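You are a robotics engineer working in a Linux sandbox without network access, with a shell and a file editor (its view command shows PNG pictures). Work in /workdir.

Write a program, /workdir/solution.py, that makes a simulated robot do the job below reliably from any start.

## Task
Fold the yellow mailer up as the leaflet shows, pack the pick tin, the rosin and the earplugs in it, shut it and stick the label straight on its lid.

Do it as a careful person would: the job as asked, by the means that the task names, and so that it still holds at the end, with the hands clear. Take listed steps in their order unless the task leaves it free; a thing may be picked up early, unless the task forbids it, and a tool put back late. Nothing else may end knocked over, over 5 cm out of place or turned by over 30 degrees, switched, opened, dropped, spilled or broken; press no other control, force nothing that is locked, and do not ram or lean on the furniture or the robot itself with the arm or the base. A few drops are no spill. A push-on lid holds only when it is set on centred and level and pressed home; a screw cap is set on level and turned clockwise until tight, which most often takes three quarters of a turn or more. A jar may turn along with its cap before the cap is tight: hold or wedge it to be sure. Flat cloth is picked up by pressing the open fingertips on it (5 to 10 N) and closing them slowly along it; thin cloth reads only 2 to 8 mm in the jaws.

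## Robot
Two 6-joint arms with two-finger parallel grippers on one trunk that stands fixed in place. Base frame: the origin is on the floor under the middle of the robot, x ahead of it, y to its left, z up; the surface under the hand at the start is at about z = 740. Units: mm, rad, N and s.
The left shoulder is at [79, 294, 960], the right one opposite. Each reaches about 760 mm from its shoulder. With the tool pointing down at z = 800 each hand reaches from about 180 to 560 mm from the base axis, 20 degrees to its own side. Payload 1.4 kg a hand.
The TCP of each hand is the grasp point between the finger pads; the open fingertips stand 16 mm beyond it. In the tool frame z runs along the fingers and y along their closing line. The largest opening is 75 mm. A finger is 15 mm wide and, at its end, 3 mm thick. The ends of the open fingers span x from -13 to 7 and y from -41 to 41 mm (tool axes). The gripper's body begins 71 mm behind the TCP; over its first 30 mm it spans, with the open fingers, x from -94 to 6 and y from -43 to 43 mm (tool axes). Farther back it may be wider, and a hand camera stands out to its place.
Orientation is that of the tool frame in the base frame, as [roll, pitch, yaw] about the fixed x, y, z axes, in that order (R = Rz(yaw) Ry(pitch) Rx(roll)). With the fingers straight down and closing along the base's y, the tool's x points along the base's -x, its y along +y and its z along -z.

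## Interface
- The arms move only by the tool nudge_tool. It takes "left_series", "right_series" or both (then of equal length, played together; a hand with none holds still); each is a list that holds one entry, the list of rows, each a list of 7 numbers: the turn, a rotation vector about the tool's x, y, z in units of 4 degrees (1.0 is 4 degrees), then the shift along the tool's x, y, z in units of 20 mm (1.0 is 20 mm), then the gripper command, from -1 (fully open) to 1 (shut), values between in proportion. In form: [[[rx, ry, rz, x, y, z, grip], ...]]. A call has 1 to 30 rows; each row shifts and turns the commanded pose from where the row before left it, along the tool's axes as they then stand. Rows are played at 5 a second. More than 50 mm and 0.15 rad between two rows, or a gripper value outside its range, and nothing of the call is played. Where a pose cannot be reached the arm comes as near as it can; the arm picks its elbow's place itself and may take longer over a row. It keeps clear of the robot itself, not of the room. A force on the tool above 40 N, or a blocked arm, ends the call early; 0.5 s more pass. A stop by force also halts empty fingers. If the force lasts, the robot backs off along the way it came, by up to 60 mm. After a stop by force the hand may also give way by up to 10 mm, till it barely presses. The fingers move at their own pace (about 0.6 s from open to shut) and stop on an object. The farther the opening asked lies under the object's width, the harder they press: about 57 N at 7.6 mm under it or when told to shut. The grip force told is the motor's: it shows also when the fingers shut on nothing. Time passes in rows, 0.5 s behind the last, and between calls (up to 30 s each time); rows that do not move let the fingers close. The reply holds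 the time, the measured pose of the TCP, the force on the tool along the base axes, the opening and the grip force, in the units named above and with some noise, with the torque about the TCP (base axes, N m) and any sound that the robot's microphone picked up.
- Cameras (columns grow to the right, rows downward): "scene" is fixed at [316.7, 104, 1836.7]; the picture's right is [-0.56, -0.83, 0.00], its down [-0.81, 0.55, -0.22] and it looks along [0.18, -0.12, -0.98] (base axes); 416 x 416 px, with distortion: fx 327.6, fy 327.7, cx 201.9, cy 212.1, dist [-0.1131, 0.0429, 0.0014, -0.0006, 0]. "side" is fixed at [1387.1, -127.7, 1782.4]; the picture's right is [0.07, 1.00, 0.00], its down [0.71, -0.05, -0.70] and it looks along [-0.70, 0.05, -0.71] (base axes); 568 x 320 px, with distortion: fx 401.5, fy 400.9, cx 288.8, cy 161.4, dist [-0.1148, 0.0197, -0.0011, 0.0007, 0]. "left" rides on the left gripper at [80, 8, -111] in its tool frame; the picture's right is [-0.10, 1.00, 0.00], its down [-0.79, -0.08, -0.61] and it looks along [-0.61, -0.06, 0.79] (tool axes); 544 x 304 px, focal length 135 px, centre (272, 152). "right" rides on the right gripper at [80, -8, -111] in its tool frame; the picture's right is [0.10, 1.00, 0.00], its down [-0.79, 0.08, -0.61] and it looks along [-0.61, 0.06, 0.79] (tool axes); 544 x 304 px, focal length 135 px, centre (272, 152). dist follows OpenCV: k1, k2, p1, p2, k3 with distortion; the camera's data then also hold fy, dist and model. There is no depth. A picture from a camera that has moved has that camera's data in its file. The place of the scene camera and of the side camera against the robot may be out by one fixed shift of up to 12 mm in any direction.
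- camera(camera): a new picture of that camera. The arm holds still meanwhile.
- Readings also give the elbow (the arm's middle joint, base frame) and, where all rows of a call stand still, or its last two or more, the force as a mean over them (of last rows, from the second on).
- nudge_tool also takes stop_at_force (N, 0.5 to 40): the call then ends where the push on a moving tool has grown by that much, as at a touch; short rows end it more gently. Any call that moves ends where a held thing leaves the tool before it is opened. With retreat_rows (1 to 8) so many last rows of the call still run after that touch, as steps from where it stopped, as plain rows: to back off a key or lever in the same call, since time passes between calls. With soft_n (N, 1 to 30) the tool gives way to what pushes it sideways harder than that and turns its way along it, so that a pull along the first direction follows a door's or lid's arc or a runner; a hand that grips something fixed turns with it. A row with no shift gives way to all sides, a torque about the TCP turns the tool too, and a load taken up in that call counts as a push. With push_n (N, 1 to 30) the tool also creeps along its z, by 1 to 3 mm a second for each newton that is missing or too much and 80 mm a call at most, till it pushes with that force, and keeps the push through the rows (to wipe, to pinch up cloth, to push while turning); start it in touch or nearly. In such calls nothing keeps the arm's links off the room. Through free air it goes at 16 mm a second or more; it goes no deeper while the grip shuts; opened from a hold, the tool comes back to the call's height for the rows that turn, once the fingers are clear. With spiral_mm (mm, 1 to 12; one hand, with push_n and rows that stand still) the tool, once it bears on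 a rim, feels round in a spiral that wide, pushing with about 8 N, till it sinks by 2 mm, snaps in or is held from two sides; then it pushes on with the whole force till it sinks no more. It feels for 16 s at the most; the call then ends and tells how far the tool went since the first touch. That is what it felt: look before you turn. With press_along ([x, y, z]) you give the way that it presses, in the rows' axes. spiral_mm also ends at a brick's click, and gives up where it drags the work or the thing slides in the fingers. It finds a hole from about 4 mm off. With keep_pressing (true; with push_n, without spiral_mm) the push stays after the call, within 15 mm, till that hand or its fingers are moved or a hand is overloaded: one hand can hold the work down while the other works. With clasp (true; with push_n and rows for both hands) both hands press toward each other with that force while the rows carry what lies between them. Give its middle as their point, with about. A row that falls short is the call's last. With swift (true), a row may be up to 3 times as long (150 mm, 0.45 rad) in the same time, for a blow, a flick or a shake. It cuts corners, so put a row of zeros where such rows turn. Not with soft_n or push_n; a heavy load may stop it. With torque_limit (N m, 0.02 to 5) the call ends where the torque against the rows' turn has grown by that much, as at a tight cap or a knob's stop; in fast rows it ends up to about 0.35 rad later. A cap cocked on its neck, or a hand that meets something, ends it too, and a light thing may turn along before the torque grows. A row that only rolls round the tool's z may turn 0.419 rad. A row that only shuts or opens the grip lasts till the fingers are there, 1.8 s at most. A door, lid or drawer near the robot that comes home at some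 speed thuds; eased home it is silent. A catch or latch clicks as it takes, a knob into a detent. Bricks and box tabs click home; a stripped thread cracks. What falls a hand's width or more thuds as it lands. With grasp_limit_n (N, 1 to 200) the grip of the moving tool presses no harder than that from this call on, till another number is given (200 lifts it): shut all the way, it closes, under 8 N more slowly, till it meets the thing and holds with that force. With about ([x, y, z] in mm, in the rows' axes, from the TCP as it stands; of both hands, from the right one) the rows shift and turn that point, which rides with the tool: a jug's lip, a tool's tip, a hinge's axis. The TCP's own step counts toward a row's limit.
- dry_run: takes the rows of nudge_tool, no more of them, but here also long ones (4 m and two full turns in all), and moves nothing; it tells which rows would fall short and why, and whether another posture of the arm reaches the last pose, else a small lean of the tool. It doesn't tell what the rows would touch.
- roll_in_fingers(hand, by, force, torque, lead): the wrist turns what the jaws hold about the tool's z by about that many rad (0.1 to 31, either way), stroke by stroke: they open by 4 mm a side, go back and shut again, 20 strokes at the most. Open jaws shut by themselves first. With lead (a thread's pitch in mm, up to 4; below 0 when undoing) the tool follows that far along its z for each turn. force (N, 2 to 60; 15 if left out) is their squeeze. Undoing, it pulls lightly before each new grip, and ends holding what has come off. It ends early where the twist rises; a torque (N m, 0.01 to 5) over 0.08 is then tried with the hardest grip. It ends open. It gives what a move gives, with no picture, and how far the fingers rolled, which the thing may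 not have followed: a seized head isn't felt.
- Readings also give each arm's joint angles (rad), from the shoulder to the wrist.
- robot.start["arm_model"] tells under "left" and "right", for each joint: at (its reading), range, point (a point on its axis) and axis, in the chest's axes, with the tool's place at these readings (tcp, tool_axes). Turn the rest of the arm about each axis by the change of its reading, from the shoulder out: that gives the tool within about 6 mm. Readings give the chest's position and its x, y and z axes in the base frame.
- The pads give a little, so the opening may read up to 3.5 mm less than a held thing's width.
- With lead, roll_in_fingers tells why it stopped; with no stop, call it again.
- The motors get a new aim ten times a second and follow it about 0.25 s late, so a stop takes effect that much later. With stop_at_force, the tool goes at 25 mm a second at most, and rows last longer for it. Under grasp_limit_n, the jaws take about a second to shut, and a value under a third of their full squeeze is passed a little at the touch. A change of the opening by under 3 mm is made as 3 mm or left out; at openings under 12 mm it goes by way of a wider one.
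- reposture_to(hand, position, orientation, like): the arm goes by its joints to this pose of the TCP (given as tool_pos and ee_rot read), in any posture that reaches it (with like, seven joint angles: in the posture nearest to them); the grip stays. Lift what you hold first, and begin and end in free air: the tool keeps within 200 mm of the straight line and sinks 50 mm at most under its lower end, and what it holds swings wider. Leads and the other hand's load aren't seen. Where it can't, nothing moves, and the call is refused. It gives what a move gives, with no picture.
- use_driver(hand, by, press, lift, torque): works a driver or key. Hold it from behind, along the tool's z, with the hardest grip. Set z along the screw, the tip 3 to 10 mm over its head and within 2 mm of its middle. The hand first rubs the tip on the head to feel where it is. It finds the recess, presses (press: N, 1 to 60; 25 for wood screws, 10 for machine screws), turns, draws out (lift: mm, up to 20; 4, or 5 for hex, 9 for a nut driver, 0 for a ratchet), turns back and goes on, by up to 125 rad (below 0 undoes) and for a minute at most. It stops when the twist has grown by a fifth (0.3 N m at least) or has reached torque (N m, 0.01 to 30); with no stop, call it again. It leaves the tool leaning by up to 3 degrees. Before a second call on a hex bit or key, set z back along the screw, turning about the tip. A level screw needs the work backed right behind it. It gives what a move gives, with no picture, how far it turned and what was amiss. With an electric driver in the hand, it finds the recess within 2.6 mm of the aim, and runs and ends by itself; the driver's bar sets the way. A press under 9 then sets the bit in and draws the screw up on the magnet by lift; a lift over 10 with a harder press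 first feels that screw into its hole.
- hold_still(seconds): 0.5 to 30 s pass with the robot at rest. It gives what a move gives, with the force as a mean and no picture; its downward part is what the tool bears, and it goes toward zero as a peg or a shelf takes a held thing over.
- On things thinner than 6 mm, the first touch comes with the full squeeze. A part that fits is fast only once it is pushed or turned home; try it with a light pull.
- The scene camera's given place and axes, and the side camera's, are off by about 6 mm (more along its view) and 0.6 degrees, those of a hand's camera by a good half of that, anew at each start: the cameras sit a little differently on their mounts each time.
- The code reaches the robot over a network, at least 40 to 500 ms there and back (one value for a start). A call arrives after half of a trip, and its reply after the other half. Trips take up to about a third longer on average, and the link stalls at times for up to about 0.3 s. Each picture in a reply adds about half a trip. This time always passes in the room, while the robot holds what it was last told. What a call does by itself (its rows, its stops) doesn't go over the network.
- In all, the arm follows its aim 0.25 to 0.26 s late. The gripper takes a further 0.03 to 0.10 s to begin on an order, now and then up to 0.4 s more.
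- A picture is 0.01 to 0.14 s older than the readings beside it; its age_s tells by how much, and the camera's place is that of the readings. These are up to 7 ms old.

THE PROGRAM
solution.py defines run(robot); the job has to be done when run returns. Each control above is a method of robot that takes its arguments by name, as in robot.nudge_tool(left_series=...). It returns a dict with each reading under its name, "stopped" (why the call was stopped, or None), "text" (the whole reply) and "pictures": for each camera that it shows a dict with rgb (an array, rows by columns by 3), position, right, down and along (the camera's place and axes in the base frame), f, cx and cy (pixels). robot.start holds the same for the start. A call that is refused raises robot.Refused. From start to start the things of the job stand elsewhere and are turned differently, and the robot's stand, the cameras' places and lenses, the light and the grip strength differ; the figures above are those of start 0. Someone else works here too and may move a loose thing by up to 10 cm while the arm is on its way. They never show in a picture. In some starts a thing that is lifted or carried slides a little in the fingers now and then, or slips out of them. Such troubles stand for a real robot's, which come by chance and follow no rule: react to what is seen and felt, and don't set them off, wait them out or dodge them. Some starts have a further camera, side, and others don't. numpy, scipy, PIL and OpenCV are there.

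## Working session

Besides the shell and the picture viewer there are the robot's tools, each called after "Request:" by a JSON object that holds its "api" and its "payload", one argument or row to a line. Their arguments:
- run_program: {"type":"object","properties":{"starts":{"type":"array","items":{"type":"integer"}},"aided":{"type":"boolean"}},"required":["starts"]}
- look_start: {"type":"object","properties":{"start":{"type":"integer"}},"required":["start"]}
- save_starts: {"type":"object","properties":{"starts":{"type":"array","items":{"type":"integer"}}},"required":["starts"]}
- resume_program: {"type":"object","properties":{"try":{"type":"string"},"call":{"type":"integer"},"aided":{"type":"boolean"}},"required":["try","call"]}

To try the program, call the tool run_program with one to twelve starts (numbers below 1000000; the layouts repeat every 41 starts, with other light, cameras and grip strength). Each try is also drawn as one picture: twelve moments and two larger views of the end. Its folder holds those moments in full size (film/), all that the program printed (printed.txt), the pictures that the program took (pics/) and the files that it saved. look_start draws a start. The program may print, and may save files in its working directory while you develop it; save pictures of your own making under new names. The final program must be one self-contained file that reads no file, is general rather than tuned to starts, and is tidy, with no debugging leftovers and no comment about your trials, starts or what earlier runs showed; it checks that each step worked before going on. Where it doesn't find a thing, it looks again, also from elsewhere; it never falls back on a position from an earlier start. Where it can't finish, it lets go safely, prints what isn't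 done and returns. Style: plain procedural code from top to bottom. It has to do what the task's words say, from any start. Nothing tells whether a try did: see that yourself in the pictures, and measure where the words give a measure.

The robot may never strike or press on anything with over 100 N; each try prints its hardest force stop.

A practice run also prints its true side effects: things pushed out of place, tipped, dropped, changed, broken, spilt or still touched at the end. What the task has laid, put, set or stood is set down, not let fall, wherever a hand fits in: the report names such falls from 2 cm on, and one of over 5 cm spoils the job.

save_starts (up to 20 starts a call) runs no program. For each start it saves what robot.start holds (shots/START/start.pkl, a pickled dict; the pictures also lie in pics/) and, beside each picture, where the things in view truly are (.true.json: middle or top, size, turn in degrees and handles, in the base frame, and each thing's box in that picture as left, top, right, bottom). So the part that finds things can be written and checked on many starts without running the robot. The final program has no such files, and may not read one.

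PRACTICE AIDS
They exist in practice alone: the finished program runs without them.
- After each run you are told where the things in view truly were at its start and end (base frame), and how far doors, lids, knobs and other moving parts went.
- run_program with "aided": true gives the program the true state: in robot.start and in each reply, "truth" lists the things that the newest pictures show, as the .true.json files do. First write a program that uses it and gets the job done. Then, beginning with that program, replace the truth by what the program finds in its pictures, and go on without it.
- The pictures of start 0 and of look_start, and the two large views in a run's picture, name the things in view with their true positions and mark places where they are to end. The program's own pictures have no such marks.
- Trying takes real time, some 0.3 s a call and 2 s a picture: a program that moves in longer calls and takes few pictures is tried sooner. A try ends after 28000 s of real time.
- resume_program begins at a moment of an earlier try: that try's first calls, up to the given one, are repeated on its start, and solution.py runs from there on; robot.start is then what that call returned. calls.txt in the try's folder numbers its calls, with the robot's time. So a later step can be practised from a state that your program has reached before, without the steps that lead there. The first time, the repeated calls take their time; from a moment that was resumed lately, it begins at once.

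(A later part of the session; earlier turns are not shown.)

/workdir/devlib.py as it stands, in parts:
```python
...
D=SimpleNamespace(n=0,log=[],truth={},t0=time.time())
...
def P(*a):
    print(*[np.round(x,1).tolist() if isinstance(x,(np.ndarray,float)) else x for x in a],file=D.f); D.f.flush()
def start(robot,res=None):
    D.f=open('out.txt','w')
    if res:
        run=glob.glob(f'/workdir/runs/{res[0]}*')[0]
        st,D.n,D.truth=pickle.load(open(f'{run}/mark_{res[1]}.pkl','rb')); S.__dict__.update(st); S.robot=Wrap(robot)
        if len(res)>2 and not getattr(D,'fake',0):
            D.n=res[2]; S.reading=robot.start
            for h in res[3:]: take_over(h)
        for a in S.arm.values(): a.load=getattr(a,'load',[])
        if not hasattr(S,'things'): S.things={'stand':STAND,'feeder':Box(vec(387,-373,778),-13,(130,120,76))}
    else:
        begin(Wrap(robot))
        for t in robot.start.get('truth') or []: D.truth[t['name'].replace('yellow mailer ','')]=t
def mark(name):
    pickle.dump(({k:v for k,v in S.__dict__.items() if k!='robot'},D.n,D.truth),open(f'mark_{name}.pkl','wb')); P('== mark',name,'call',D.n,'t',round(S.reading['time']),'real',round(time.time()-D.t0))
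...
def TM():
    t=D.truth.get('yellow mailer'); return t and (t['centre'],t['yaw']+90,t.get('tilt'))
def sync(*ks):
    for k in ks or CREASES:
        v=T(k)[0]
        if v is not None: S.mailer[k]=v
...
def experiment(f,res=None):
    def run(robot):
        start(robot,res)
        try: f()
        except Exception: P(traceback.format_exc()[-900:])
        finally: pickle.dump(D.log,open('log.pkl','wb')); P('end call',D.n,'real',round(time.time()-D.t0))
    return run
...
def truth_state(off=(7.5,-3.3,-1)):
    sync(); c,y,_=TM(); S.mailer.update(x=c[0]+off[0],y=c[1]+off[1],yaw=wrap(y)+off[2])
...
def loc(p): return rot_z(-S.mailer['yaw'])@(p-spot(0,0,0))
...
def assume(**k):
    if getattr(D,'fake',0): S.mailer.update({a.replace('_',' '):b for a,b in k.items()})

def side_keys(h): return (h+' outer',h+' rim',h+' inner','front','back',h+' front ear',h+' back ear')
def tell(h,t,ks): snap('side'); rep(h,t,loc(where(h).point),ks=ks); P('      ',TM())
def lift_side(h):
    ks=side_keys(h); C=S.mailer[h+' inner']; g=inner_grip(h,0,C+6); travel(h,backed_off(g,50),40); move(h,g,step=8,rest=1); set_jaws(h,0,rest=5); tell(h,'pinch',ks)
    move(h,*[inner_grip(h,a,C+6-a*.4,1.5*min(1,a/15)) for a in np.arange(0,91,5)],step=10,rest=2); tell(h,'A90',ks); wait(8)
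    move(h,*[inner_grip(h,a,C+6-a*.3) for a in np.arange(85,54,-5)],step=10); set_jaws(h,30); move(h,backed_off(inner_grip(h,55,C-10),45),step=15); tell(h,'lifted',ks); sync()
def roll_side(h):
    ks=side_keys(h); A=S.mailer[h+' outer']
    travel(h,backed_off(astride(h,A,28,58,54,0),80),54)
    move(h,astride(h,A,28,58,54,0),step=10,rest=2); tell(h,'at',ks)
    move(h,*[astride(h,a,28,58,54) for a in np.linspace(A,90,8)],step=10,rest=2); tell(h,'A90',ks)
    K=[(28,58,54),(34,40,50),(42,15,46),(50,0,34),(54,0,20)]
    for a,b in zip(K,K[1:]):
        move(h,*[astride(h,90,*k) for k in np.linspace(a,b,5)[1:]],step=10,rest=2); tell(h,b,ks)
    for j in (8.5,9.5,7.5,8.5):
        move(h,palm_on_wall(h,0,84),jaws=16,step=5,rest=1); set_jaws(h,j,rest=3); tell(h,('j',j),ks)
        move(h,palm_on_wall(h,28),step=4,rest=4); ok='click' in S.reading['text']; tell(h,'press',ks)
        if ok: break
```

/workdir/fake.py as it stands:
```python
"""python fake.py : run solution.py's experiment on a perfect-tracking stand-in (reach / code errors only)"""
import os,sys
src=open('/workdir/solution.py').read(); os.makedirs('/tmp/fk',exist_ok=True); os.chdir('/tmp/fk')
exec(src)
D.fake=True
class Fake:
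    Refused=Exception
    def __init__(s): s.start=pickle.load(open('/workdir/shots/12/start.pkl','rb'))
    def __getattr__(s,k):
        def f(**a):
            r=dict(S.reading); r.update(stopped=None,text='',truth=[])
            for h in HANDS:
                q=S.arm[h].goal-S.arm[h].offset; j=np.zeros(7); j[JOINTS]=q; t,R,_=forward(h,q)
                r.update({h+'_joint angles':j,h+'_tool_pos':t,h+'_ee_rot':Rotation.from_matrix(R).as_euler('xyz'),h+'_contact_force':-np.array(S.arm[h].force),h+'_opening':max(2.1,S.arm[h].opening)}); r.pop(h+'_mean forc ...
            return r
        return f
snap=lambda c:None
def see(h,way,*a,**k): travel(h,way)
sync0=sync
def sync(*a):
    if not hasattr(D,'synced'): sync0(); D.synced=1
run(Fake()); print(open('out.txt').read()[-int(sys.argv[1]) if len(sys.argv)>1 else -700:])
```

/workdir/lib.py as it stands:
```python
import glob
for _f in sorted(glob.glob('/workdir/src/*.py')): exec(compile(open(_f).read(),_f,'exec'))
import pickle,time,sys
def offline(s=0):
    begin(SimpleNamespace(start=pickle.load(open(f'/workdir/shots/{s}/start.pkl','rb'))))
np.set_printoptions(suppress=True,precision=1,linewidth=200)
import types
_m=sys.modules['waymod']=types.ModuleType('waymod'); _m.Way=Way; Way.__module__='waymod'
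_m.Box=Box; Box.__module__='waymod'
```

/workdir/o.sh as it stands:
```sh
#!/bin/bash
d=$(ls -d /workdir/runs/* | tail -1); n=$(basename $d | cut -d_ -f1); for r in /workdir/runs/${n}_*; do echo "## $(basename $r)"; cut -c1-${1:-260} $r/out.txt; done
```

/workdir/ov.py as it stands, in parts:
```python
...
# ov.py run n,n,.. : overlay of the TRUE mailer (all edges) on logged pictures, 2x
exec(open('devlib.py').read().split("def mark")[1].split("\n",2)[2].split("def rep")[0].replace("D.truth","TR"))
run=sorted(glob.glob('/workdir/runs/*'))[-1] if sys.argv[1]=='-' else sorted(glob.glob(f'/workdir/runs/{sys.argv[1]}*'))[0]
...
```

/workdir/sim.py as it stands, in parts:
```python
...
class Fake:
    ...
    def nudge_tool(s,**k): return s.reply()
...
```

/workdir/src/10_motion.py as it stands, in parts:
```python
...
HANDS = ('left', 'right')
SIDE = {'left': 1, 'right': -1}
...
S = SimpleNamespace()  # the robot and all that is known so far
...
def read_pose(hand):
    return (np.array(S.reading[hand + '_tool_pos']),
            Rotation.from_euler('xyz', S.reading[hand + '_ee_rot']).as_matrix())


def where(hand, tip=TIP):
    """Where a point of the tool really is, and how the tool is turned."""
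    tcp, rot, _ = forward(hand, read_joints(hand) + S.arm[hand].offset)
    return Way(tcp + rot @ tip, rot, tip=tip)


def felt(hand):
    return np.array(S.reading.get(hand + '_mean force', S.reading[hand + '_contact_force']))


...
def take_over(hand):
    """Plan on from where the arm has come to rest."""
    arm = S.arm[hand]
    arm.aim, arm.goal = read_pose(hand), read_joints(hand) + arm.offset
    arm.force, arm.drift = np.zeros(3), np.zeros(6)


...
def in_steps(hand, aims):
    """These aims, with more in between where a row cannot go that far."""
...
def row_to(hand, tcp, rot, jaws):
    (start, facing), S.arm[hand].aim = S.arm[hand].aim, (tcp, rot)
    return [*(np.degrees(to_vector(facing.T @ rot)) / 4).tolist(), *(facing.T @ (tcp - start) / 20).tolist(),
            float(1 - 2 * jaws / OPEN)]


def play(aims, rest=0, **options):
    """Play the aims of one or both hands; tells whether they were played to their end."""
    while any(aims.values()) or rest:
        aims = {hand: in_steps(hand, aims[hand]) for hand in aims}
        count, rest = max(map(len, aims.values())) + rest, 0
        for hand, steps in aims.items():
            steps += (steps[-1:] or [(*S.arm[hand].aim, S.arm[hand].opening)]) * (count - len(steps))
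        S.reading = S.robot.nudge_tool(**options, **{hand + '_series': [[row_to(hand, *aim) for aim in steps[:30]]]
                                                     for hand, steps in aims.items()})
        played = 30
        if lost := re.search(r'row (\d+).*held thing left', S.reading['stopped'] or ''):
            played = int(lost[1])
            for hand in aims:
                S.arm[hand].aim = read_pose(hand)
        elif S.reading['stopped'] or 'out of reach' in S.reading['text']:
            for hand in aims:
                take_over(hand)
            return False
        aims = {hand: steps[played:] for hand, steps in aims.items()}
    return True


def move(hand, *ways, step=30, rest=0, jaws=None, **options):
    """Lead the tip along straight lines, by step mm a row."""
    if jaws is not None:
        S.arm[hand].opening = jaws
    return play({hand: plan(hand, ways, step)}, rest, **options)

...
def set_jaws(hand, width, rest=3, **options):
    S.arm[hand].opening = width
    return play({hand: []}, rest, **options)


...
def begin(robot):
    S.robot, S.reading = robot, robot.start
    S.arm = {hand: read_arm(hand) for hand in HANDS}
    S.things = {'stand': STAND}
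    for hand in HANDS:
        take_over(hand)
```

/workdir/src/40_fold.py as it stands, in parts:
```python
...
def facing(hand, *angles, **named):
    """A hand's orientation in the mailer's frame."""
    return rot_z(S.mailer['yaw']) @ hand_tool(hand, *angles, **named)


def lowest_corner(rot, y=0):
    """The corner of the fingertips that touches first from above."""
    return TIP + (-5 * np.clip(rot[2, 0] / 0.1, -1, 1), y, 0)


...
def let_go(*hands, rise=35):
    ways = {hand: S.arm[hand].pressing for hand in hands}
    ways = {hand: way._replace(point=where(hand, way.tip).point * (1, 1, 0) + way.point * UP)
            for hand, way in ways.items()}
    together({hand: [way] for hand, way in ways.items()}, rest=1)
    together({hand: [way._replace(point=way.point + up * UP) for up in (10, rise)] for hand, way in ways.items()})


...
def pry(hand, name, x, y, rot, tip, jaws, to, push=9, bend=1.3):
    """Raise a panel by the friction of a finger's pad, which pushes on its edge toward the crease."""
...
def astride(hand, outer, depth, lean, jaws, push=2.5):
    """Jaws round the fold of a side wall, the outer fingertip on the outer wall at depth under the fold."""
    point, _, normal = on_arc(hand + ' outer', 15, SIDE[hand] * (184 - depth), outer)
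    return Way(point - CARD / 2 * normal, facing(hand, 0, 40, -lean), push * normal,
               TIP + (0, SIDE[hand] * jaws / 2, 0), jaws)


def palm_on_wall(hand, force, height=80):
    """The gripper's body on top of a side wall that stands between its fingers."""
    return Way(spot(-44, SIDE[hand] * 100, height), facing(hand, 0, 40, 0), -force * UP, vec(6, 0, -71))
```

View /workdir/runs/054_start12/film.png

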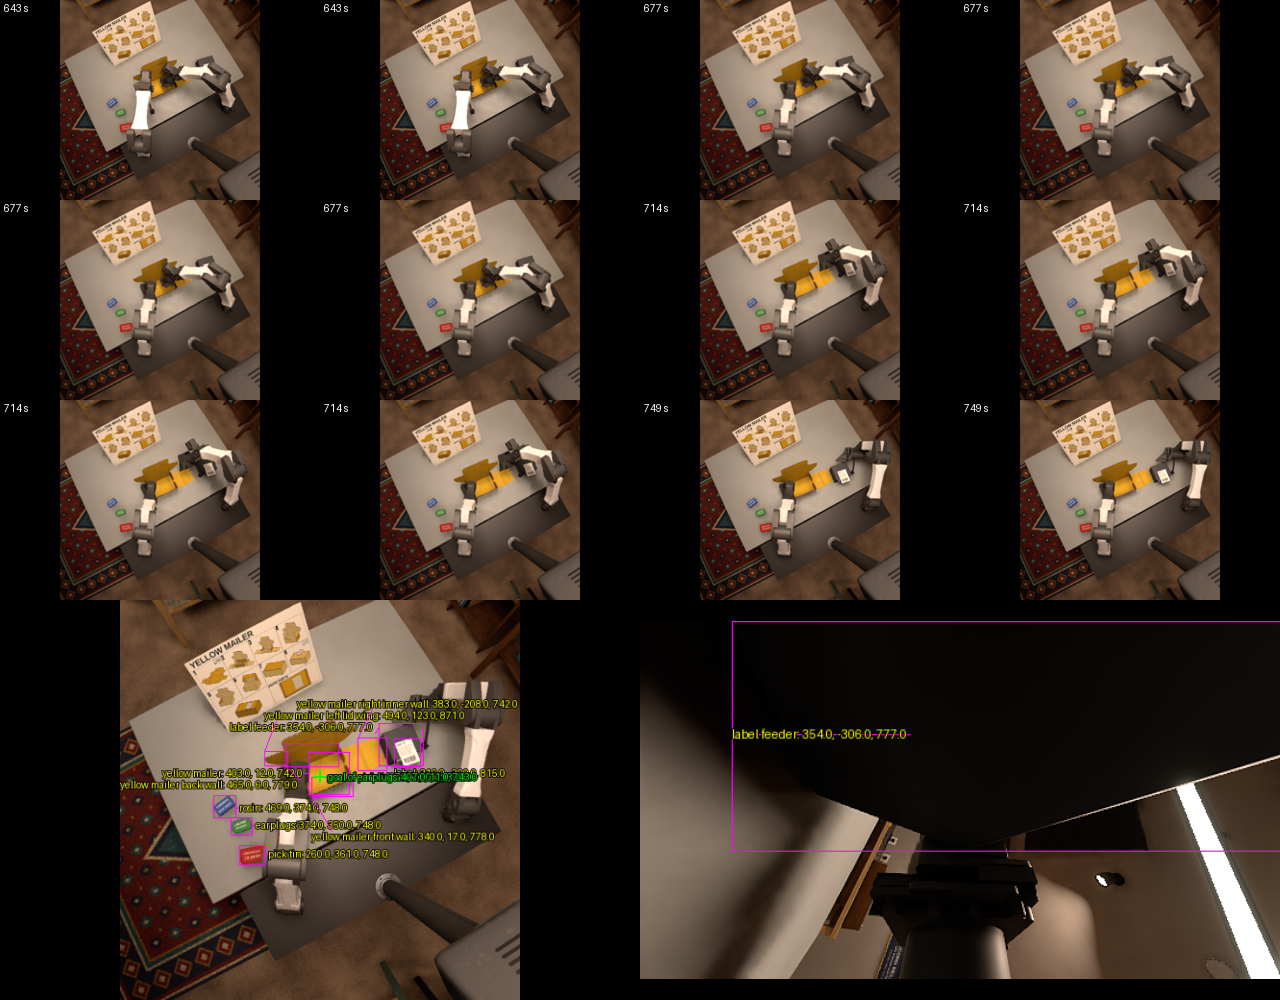

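```bash
cd /workdir
python - <<'E'
s=open('devlib.py').read()
a=s.index('    K=[(28,58,54)')
s=s[:a]+'''    K=[(28,58,54),(34,40,50),(42,15,46),(52,0,34),(58,0,27)]
    move(h,*[astride(h,90,*k) for a,b in zip(K,K[1:]) for k in np.linspace(a,b,5)[1:]],step=10,rest=2); tell(h,'rolled',ks); mark('rolled'+h)
    latch(h)
def latch(h):
    ks=side_keys(h)
    for j in (8.5,9.5,7.5):
        move(h,palm_on_wall(h,0,84),jaws=24,step=5,rest=1); move(h,palm_on_wall(h,22),step=4,rest=3); tell(h,'loose',ks)
        move(h,palm_on_wall(h,8),step=4); set_jaws(h,j,rest=3); ok='click' in S.reading['text']; tell(h,('j',j),ks)
        move(h,palm_on_wall(h,28),step=4,rest=4); ok|='click' in S.reading['text']; tell(h,'press',ks)
        if ok: break
_move=move
def move(h,*W,**k):
    r=_move(h,*W,**k)
    if getattr(D,'verbose',0) and W: P('   mv',loc(W[-1].point),np.round(W[-1].force,1).tolist(),'->',loc(where(h,W[-1].tip).point),'F',felt(h))
    return r
'''
open('devlib.py','w').write(s)
E
cat > solution.py <<'E'
exec(open('/workdir/devlib.py').read())
def exp():
    h='left'; o='right'; truth_state()
    roll_side(h); mark('left')
    move(h,palm_on_wall(h,20),step=4,rest=1); set_jaws(h,0,rest=4)
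    S.mailer.update({'left outer':90,'left rim':90,'left inner':90}); let_go(o,rise=100); snap('side'); truth_state(); P(TM()); mark('held')
    R=facing(o,0,0,-10,0); D.verbose=1
    pry(o,o+' inner',-5,SIDE[o]*257,R,lowest_corner(R,SIDE[o]*25),50,100,bend=1.6); D.verbose=0; tell(o,'pried',side_keys(o)); snap(o); sync(); assume(right_inner=50); mark('pried')
    if S.mailer['right inner']<30: return
    lift_side(o); assume(right_outer=48,right_inner=50); mark('lifted')
    roll_side(o); mark('right')
run=experiment(exp,('044','lifted'))
E
python fake.py 100
```

```text
5.8?
       ([411.0, -1.0, 741.0], -3.0, 0)
== mark right call 356 t 643 real 2
end call 356 real 2
```

Request:
{"api": "resume_program", "payload": {
  "try": "044_start12",
  "call": 299,
  "aided": true
}}

```text
start 12: the program ran to its end; ended at 734 s after 48 calls; force stops 0; side effects: merch mailer left side is still touched; merch mailer left inner is still touched; merch mailer left roll is still touched; picture: runs/055_start12/film.png
truly, at the start (base frame, mm): yellow mailer middle [334.0, 1.0, 741.0], turned -89.0 degrees; pick tin middle [260.0, 361.0, 748.0], turned -108.0 degrees; yellow mailer inside top [338.0, 1.0, 743.0], turned -89.0 degrees; rosin middle [469.0, 374.0, 748.0], turned -80.0 degrees; earplugs middle [374.0, 350.0, 748.0], turned -97.0 degrees; label middle [342.0, -362.0, 815.0], turned -102.0 degrees; yellow mailer left inner wall middle [330.0, 221.0, 741.0], turned to 0.0 degrees (shut 90.0, open 0.0); yellow mailer left wall top middle [330.0, 181.0, 741.0], turned to 0.0 degrees (shut 90.0, open 0.0); yellow mailer front wall middle [238.0, -1.0, 741.0], turned to 0.0 degrees (shut 90.0, open 0.0); yellow mailer right front ear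 middle [241.0, -128.0, 741.0], turned to -0.0 degrees (shut 90.0, open 0.0); yellow mailer left outer wall middle [331.0, 141.0, 741.0], turned to -0.0 degrees (shut 90.0, open 0.0); yellow mailer right outer wall middle [336.0, -140.0, 741.0], turned to -0.0 degrees (shut 90.0, open 0.0); yellow mailer left back ear middle [426.0, 129.0, 741.0], turned to 0.0 degrees (shut 90.0, open 0.0); yellow mailer right wall top middle [337.0, -180.0, 741.0], turned to 0.0 degrees (shut 90.0, open 0.0); yellow mailer back wall middle [430.0, 2.0, 741.0], turned to -0.0 degrees (shut 90.0, open 0.0); yellow mailer left front ear middle [237.0, 125.0, 741.0], turned to -0.0 degrees (shut 90.0, open 0.0)
truly, at the end (base frame, mm): yellow mailer middle [413.0, 1.0, 742.0], turned -92.0 degrees; pick tin middle [260.0, 361.0, 748.0], turned -108.0 degrees; yellow mailer inside top [417.0, 1.0, 743.0], turned -92.0 degrees; rosin middle [469.0, 374.0, 748.0], turned -80.0 degrees; earplugs middle [374.0, 350.0, 748.0], turned -97.0 degrees; label middle [340.0, -365.0, 815.0], turned -100.0 degrees; yellow mailer left outer wall middle [416.0, 105.0, 779.0], turned to 89.8 degrees (shut 90.0, open 0.0); yellow mailer left inner wall middle [416.0, 98.0, 781.0], turned to 105.8 degrees (shut 90.0, open 0.0); yellow mailer left back ear middle [453.0, 100.0, 780.0], turned to 89.5 degrees (shut 90.0, open 0.0); yellow mailer left wall top middle [416.0, 102.0, 816.0], turned to 74.4 degrees (shut 90.0, open 0.0); yellow mailer left front ear middle [380.0, 103.0, 780.0], turned to 89.5 degrees (shut 90.0, open 0.0); yellow mailer right lid wing middle [484.0, -120.0, 872.0], turned to 1.3 degrees (shut 90.0, open 0.0); yellow mailer back wall middle [477.0, 0.0, 779.0], turned to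 83.1 degrees (shut 90.0, open 0.0); yellow mailer front wall middle [351.0, 3.0, 778.0], turned to 84.5 degrees (shut 90.0, open 0.0); yellow mailer left lid wing middle [498.0, 118.0, 871.0], turned to -12.4 degrees (shut 90.0, open 0.0); yellow mailer right back ear middle [447.0, -102.0, 781.0], turned to 85.6 degrees (shut 90.0, open 0.0)
truly, parts that move: yellow mailer left inner wall turns from 90 (shut) to 0 (open) degrees: 0 at the start, 0 to 128.2 on the way, 105.8 at the end; yellow mailer left wall top turns from 90 (shut) to 0 (open) degrees: 0 at the start, 0 to 83.4 on the way, 74.4 at the end; yellow mailer front wall turns from 90 (shut) to 0 (open) degrees: 0 at the start, 0 to 84.7 on the way, 84.5 at the end; yellow mailer right front ear turns from 90 (shut) to 0 (open) degrees: -0 at the start, -0 to 90 on the way, 89.8 at the end; yellow mailer left outer wall turns from 90 (shut) to 0 (open) degrees: -0 at the start, -0 to 90.4 on the way, 89.8 at the end; yellow mailer right outer wall turns from 90 (shut) to 0 (open) degrees: -0 at the start, -0 to -0 on the way, 0 at the end; yellow mailer left back ear turns from 90 (shut) to 0 (open) degrees: 0 at the start, 0 to 90.5 on the way, 89.5 at the end; yellow mailer right wall top turns from 90 (shut) to 0 (open) degrees: 0 at the start, -0.1 to 0 on the way, -0.1 at the end
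```

```bash
cd /workdir; ./o.sh
```

```text
## 055_start12
at [17.2, 135.6, 61.7] [445.1, 129.7, 801.7] F [-1.5, 1.2, 2.8] o 54.2 60.5 6.9 84.8 84.7 80.7 88.1 84.6
       ([411.0, -1.0, 741.0], -3.0, 0)
A90 [15.4, 91.2, 79.3] [440.3, 85.6, 819.3] F [0.4, 1.3, -1.1] o 54.2 90.3 1.6 53.1 84.7 80.4 90.0 90.0
       ([411.0, -1.0, 741.0], -3.0, 0)
rolled [26.0, 89.0, 39.3] [450.6, 82.6, 779.3] F [-2.3, 2.3, 8.1] o 27.4 90.3 26.1 128.0 84.6 80.5 90.1 90.0
       ([411.0, -1.0, 741.0], -3.0, 0)
== mark rolledleft call 306 t 661 real 20
  ! 307 stopped in row 3 (left hand): the held thing left the tool; the commanded pose is now the measured one []
loose [17.2, 98.9, 21.0] [442.6, 93.1, 761.0] F [0.5, -0.4, 23.6] o 23.4 90.2 43.2 121.2 84.6 80.6 89.8 89.8
       ([410.0, 2.0, 742.0], -3.0, 0)
('j', 8.5) [21.8, 102.1, 22.9] [447.4, 96.1, 762.9] F [0.1, -0.0, 9.6] o 10.0 90.4 55.5 122.4 84.6 80.9 90.0 90.0
       ([410.0, 1.0, 741.0], -3.0, 0)
press [14.6, 107.2, 15.3] [440.5, 101.6, 755.3] F [-0.1, -0.9, 28.0] o 9.0 90.3 60.1 119.5 84.6 81.4 89.9 90.0
       ([410.0, 1.0, 742.0], -3.0, 0)
loose [12.6, 100.8, 18.0] [438.1, 95.4, 758.0] F [-2.0, -1.2, 24.3] o 23.9 89.2 69.9 96.1 84.6 81.6 89.5 89.4
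       ([410.0, 2.0, 742.0], -3.0, 0)
('j', 9.5) [16.6, 103.5, 20.1] [442.3, 97.8, 760.1] F [-5.1, 2.7, 16.5] o 10.4 90.2 69.0 109.5 84.6 82.0 89.8 90.5
       ([410.0, 2.0, 741.0], -3.0, 0)
press [10.0, 108.0, 13.4] [436.0, 102.7, 753.4] F [-1.6, 0.8, 28.6] o 10.2 90.1 69.0 109.6 84.6 82.4 89.7 90.5
       ([410.0, 2.0, 741.0], -3.0, 0)
loose [9.2, 101.4, 14.5] [434.8, 96.2, 754.5] F [-3.4, -0.6, 25.6] o 24.1 89.1 82.0 84.7 84.6 82.8 89.5 89.4
       ([409.0, 2.0, 742.0], -3.0, 0)
('j', 7.5) [14.2, 100.9, 20.0] [439.7, 95.3, 760.0] F [-1.9, 1.0, 13.1] o 8.8 90.0 67.9 112.1 84.5 82.9 89.6 89.6
       ([410.0, 0.0, 741.0], -3.0, 0)
press [7.7, 106.7, 12.5] [433.6, 101.6, 752.5] F [-2.7, 1.2, 29.2] o 8.8 90.0 69.6 110.4 84.5 82.9 89.6 89.6
       ([410.0, 0.0, 742.0], -3.0, 0)
== mark left call 330 t 695 real 68
([411.0, 0.0, 742.0], -3.0, 0)
== mark held call 335 t 707 real 84
   mv [-5.0, -263.0, 9.0] [0, 0, 0] -> [38.0, -216.3, 39.5] F [-1.3, -0.1, -0.1]
   mv [-5.0, -262.0, 1.0] [-0.0, -0.0, -1.0] -> [38.6, -219.5, 27.8] F [0.6, 0.1, 0.6]
   mv [-5.0, -257.0, 27.8] [0.2, 3.0, -1.0] -> [38.8, -205.4, 62.2] F [-1.6, -0.4, 0.5]
   mv [-5.0, -257.0, 27.8] [0.6, 9.0, -3.0] -> [37.9, -187.2, 69.7] F [0.2, -2.1, -1.6]
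   mv [-5.0, -172.9, 73.6] [0.0, 0.0, -9.1] -> [27.2, -146.6, 102.3] F [-2.4, -1.0, -0.4]
   mv [-5.0, -208.0, 93.0] [0, 0, 0] -> [24.2, -185.2, 132.1] F [3.0, 0.0, 0.8]
pried [22.9, -162.0, 141.3] [430.0, -166.5, 881.3] F [3.0, 0.0, 0.8] o 50.4 0.0? -0.1? -0.0? 84.5 83.1 89.8 85.6
       ([413.0, 1.0, 742.0], -2.0, 0)
== mark pried call 347 t 733 real 122
end call 347 real 122
```

```bash
cd /workdir
python - <<'E'
s=open('src/10_motion.py').read()
a=s.index('def play('); b=s.index('def move(')
new='''def play(aims, rest=0, **options):
    """Play the aims of one or both hands; tells whether they were played to their end.
    Any stop takes the aims of both hands away, so that a hand that holds something down gets its own back."""
    moving, done = list(aims), True
    while any(aims.values()) or rest:
        aims = {hand: in_steps(hand, aims[hand]) for hand in aims}
        count, rest = max(map(len, aims.values())) + rest, 0
        for hand, steps in aims.items():
            steps += (steps[-1:] or [(*S.arm[hand].aim, S.arm[hand].opening)]) * (count - len(steps))
        S.reading = S.robot.nudge_tool(**options, **{hand + '_series': [[row_to(hand, *aim) for aim in steps[:30]]]
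                                                     for hand, steps in aims.items()})
        S.clicks += S.reading['text'].count('click')
        stop = S.reading['stopped']
        lost = re.search(r'row (\\d+).*held thing left', stop or '')
        aims = {hand: steps[int(lost[1]) - 1 if lost else 30:] for hand, steps in aims.items()}
        if stop:
            for hand in HANDS:
                aims.setdefault(hand, [(*S.arm[hand].aim, S.arm[hand].opening)] * done)
                S.arm[hand].aim = read_pose(hand)
        if not lost and (stop or 'out of reach' in S.reading['text']):
            for hand in moving if done else HANDS:
                take_over(hand)
            aims, options, done = {hand: aims[hand] for hand in aims if done and hand not in moving}, {}, False
    return done


'''
s=s[:a]+new+s[b:]
s=s.replace("    S.things = {'stand': STAND}\n","    S.things, S.clicks = {'stand': STAND}, 0\n")
open('src/10_motion.py','w').write(s)
s=open('src/40_fold.py').read()
s=s.replace("def palm_on_wall(hand, force, height=80):","def palm_on_wall(hand, force, height=80, cock=0):").replace("facing(hand, 0, 40, 0), -force","facing(hand, 0, 40, cock), -force")
open('src/40_fold.py','w').write(s)
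s=open('devlib.py').read()
s=s.replace("        for a in S.arm.values(): a.load","        S.clicks=getattr(S,'clicks',0)\n        for a in S.arm.values(): a.load")
a=s.index('def latch'); b=s.index('_move=move')
s=s[:a]+'''def latch(h):
    ks=side_keys(h); c0=S.clicks
    move(h,palm_on_wall(h,0,84),palm_on_wall(h,12),jaws=24,step=5,rest=2); set_jaws(h,0,rest=5); tell(h,'hard',ks)
    for k in range(2):
        set_jaws(h,14,rest=1); move(h,palm_on_wall(h,28),step=4,rest=3); tell(h,'press',ks)
        move(h,*[palm_on_wall(h,14,cock=c) for c in (0,4,8,12)],step=4,rest=2); tell(h,'cock',ks)
        for c in (12,8,4):
            move(h,*[palm_on_wall(h,30,cock=c-d) for d in (0,1,2,3)],step=4,rest=2); tell(h,c-3,ks)
            if S.clicks>c0: return
'''+s[b:]
open('devlib.py','w').write(s)
E
cat > solution.py <<'E'
exec(open('/workdir/devlib.py').read())
def exp():
    h='left'; o='right'; truth_state()
    latch(h); mark('left')
    move(h,palm_on_wall(h,20),step=4,rest=1); set_jaws(h,0,rest=4)
    S.mailer.update({'left outer':90,'left rim':90,'left inner':90}); let_go(o,rise=100); snap('side'); truth_state(); P(TM()); mark('held')
    R=facing(o,0,0,-10,0); D.verbose=1
    pry(o,o+' inner',-5,SIDE[o]*257,R,lowest_corner(R,SIDE[o]*25),50,100,bend=1.6); D.verbose=0; tell(o,'pried',side_keys(o)); snap(o); sync(); assume(right_inner=50); mark('pried')
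    if S.mailer['right inner']<30: return
    lift_side(o); assume(right_outer=48,right_inner=50); mark('lifted')
    roll_side(o); mark('right')
run=experiment(exp,('055','rolledleft'))
E
python fake.py 100
```

```text
5.8?
       ([411.0, -1.0, 741.0], -3.0, 0)
== mark right call 357 t 661 real 1
end call 357 real 1
```

Request:
{"api": "resume_program", "payload": {
  "try": "055_start12",
  "call": 306,
  "aided": true
}}

```text
start 12: the program ran to its end; ended at 792 s after 74 calls; force stops 0; side effects: merch mailer right back ear is still touched; merch mailer left side is still touched; merch mailer left inner is still touched; merch mailer right front ear is still touched; merch mailer left roll is still touched; picture: runs/056_start12/film.png
truly, at the start (base frame, mm): yellow mailer middle [334.0, 1.0, 741.0], turned -89.0 degrees; pick tin middle [260.0, 361.0, 748.0], turned -108.0 degrees; yellow mailer inside top [338.0, 1.0, 743.0], turned -89.0 degrees; rosin middle [469.0, 374.0, 748.0], turned -80.0 degrees; earplugs middle [374.0, 350.0, 748.0], turned -97.0 degrees; label middle [342.0, -362.0, 815.0], turned -102.0 degrees; yellow mailer left inner wall middle [330.0, 221.0, 741.0], turned to 0.0 degrees (shut 90.0, open 0.0); yellow mailer left wall top middle [330.0, 181.0, 741.0], turned to 0.0 degrees (shut 90.0, open 0.0); yellow mailer front wall middle [238.0, -1.0, 741.0], turned to 0.0 degrees (shut 90.0, open 0.0); yellow mailer right front ear middle [241.0, -128.0, 741.0], turned to -0.0 degrees (shut 90.0, open 0.0); yellow mailer left outer wall middle [331.0, 141.0, 741.0], turned to -0.0 degrees (shut 90.0, open 0.0); yellow mailer right outer wall middle [336.0, -140.0, 741.0], turned to -0.0 degrees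 (shut 90.0, open 0.0); yellow mailer left back ear middle [426.0, 129.0, 741.0], turned to 0.0 degrees (shut 90.0, open 0.0); yellow mailer right wall top middle [337.0, -180.0, 741.0], turned to 0.0 degrees (shut 90.0, open 0.0); yellow mailer back wall middle [430.0, 2.0, 741.0], turned to -0.0 degrees (shut 90.0, open 0.0); yellow mailer left front ear middle [237.0, 125.0, 741.0], turned to -0.0 degrees (shut 90.0, open 0.0)
truly, at the end (base frame, mm): yellow mailer middle [413.0, 5.0, 741.0], turned -91.0 degrees; pick tin middle [260.0, 361.0, 748.0], turned -108.0 degrees; yellow mailer inside top [417.0, 5.0, 743.0], turned -91.0 degrees; rosin middle [469.0, 374.0, 748.0], turned -80.0 degrees; earplugs middle [374.0, 350.0, 748.0], turned -97.0 degrees; label middle [339.0, -365.0, 815.0], turned -101.0 degrees; yellow mailer left outer wall middle [416.0, 108.0, 779.0], turned to 89.7 degrees (shut 90.0, open 0.0); yellow mailer left inner wall middle [415.0, 102.0, 780.0], turned to 97.9 degrees (shut 90.0, open 0.0); yellow mailer left back ear middle [449.0, 104.0, 778.0], turned to 89.5 degrees (shut 90.0, open 0.0); yellow mailer right front ear middle [378.0, -100.0, 777.0], turned to 78.0 degrees (shut 90.0, open 0.0); yellow mailer right back ear middle [445.0, -102.0, 778.0], turned to 76.5 degrees (shut 90.0, open 0.0); yellow mailer left wall top middle [415.0, 105.0, 816.0], turned to 82.5 degrees (shut 90.0, open 0.0); yellow mailer right outer wall middle [410.0, -136.0, 741.0], turned to 0.0 degrees (shut 90.0, open 0.0); yellow mailer left front ear middle [384.0, 106.0, 777.0], turned to 89.5 degrees (shut 90.0, open 0.0); yellow mailer right wall top middle [409.0, -176.0, 742.0], turned to 1.7 degrees (shut 90.0, open 0.0); yellow mailer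 right inner wall middle [408.0, -213.0, 756.0], turned to 21.6 degrees (shut 90.0, open 0.0)
truly, parts that move: yellow mailer left inner wall turns from 90 (shut) to 0 (open) degrees: 0 at the start, 0 to 128.2 on the way, 97.9 at the end; yellow mailer left wall top turns from 90 (shut) to 0 (open) degrees: 0 at the start, 0 to 83 on the way, 82.5 at the end; yellow mailer front wall turns from 90 (shut) to 0 (open) degrees: 0 at the start, 0 to 87.6 on the way, 87.6 at the end; yellow mailer right front ear turns from 90 (shut) to 0 (open) degrees: -0 at the start, -0 to 92.8 on the way, 78 at the end; yellow mailer left outer wall turns from 90 (shut) to 0 (open) degrees: -0 at the start, -0 to 90.4 on the way, 89.7 at the end; yellow mailer right outer wall turns from 90 (shut) to 0 (open) degrees: -0 at the start, -2.3 to 12.1 on the way, 0 at the end; yellow mailer left back ear turns from 90 (shut) to 0 (open) degrees: 0 at the start, 0 to 90 on the way, 89.5 at the end; yellow mailer right wall top turns from 90 (shut) to 0 (open) degrees: 0 at the start, 0 to 13.4 on the way, 1.7 at the end
```

```bash
cd /workdir; ./o.sh
```

```text
## 056_start12
  ! 307 stopped in row 4 (left hand): the held thing left the tool; the commanded pose is now the measured one []
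hard [22.0, 101.9, 22.5] [447.5, 95.8, 762.5] F [1.0, -1.2, 11.4] o 8.2 90.4 56.5 123.0 84.6 81.0 89.9 90.0
       ([411.0, 0.0, 741.0], -4.0, 0)
press [15.1, 103.6, 14.5] [440.8, 98.0, 754.5] F [0.6, -0.3, 26.0] o 13.9 89.8 63.4 111.6 84.6 81.8 89.5 89.6
       ([411.0, 0.0, 741.0], -4.0, 0)
cock [20.8, 103.5, 22.1] [446.5, 97.5, 762.1] F [-1.6, 1.1, 13.1] o 15.2 90.2 66.2 113.7 84.6 82.2 89.8 90.0
       ([411.0, 0.0, 741.0], -4.0, 0)
  ! 316 stopped in row 9 (left hand): the held thing left the tool; the commanded pose is now the measured one []
9 [19.0, 106.3, 18.8] [444.9, 100.5, 758.8] F [2.8, -2.8, 26.0] o 13.8 90.0 75.7 103.5 84.6 82.8 89.6 89.6
       ([412.0, 0.0, 741.0], -4.0, 0)
  ! 319 None ['heard: click, click']
5 [18.7, 104.8, 18.0] [444.5, 98.9, 758.0] F [3.4, -4.2, 23.6] o 13.6 89.6 80.2 99.2 86.0 84.5 89.5 89.5
       ([412.0, 0.0, 741.0], -4.0, 0)
== mark left call 320 t 681 real 64
([412.0, 0.0, 742.0], -4.0, 0)
== mark held call 325 t 688 real 79
   mv [-5.0, -263.0, 9.0] [0, 0, 0] -> [-9.3, -267.0, 7.9] F [-0.3, -0.1, 1.3]
   mv [-5.0, -262.0, 1.0] [-0.0, -0.0, -1.0] -> [-11.7, -265.2, 0.0] F [-0.9, -0.1, 3.4]
   mv [-5.0, -257.0, 0.0] [0.3, 3.0, -1.0] -> [-10.9, -257.0, -0.0] F [-0.4, -1.4, 2.8]
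   mv [-5.0, -257.0, 0.0] [0.8, 9.0, -3.0] -> [-10.1, -253.2, 0.4] F [-1.6, -7.3, 4.4]
   mv [-5.0, -172.9, 73.6] [0.0, 0.0, -9.1] -> [0.9, -209.3, 62.2] F [-1.4, -9.8, 4.3]
   mv [-5.0, -208.0, 93.0] [0, 0, 0] -> [-9.5, -213.5, 92.0] F [3.5, 1.5, -0.8]
pried [-9.6, -188.7, 95.3] [393.5, -190.5, 835.3] F [3.5, 1.5, -0.8] o 49.9 12.1 10.2 37.6 87.0? 87.2 90.0 85.8
       ([416.0, 6.0, 746.0], -1.0, 3)
== mark pried call 337 t 712 real 125
pinch [-32.3, -226.7, 45.0] [367.6, -226.3, 785.0] F [-3.5, -7.5, 17.0] o 0.0 12.1? 1.7 21.6 87.4 87.3 90.0? 85.8?
       ([415.0, 6.0, 744.0], -1.0, 1)
A90 [-29.8, -88.4, 125.7] [382.1, -88.8, 865.7] F [-2.1, -2.0, -0.8] o 0.0 12.1? 1.7 21.6 87.5 87.3 90.0 85.8?
       ([415.0, 6.0, 743.0], -1.0, 1)
lifted [-42.7, -162.6, 156.2] [362.8, -161.5, 896.2] F [-1.5, -0.7, -1.2] o 30.0 12.1? 1.7? 21.6? 87.5 87.4 90.0 85.8?
       ([414.0, 6.0, 743.0], -1.0, 1)
== mark lifted call 348 t 740 real 177
at [11.4, -143.9, 32.4] [418.3, -147.7, 772.4] F [-0.9, -0.2, 1.9] o 54.0 -2.3 1.7 21.6 87.5? 87.5 90.0 85.8
       ([414.0, 6.0, 743.0], -1.0, 1)
A90 [10.1, -83.7, 83.9] [422.2, -87.5, 823.9] F [-0.5, -0.5, -1.3] o 54.0 -2.3 1.7 21.6 87.5? 87.5 90.0 85.8
       ([414.0, 6.0, 743.0], -1.0, 1)
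rolled [14.6, -79.2, 27.6] [427.1, -83.4, 767.6] F [0.1, 0.2, 0.9] o 27.5 -2.2 1.7 21.6? 87.6 87.5 92.8 93.1
       ([414.0, 6.0, 743.0], -1.0, 1)
== mark rolledright call 355 t 759 real 213
hard [8.8, -105.1, 14.4] [419.1, -108.8, 754.4] F [-0.8, -0.6, 13.3] o 2.6 0.0 1.7 21.6 87.6? 87.6 82.0 81.2
       ([413.0, 5.0, 741.0], -1.0, 0)
press [3.9, -106.8, 7.6] [414.1, -110.0, 747.6] F [-0.7, 1.2, 27.0] o 13.5 0.0 1.7 21.6? 87.6? 87.5 79.7 81.2
       ([413.0, 5.0, 741.0], -1.0, 0)
cock [11.1, -112.7, 16.7] [420.7, -116.5, 756.7] F [-1.4, -0.4, 13.5] o 13.8 0.0 1.7 21.6 87.6? 87.5 78.3 76.3
       ([413.0, 5.0, 741.0], -1.0, 0)
9 [8.2, -115.0, 14.2] [417.7, -118.6, 754.2] F [1.5, 1.2, 24.9] o 13.9 0.0 1.7 21.6 87.6? 87.5? 77.4 75.9
       ([413.0, 5.0, 741.0], -1.0, 0)
5 [8.1, -110.4, 13.0] [418.0, -114.0, 753.0] F [1.6, 1.5, 24.9] o 13.8 0.0 1.7 21.6 87.6? 87.5? 78.1 75.9
       ([413.0, 5.0, 741.0], -1.0, 0)
1 [7.8, -107.9, 11.8] [417.8, -111.4, 751.8] F [2.4, 1.8, 24.0] o 13.5 0.0 1.7 21.6 87.6? 87.5? 78.0 76.2
       ([413.0, 5.0, 741.0], -1.0, 0)
press [8.2, -107.0, 12.3] [418.3, -110.6, 752.3] F [2.1, 1.8, 22.5] o 13.5 0.0 1.7 21.6 87.6? 87.5? 78.1 76.7
       ([413.0, 5.0, 741.0], -1.0, 0)
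cock [12.0, -113.3, 17.0] [421.6, -117.3, 757.0] F [-1.5, -0.8, 14.7] o 13.8 -0.0 1.7 21.6 87.6? 87.5? 77.6 75.1
       ([413.0, 5.0, 741.0], -1.0, 0)
9 [9.9, -114.3, 14.5] [419.4, -118.0, 754.5] F [1.8, 0.8, 25.8] o 13.9 0.0 1.7 21.6 87.6? 87.5? 77.3 75.1
       ([413.0, 5.0, 741.0], -1.0, 0)
5 [9.3, -111.3, 12.9] [419.1, -115.0, 752.9] F [0.7, 1.0, 26.4] o 13.8 0.0 1.7 21.6 87.6? 87.5? 77.6 75.1
       ([413.0, 5.0, 741.0], -1.0, 0)
1 [8.8, -107.4, 12.1] [418.9, -111.0, 752.1] F [2.0, 1.5, 25.1] o 13.5 0.0 1.7 21.6 87.6? 87.5? 78.0 76.5
       ([413.0, 5.0, 741.0], -1.0, 0)
== mark right call 380 t 791 real 276
end call 380 real 276
```

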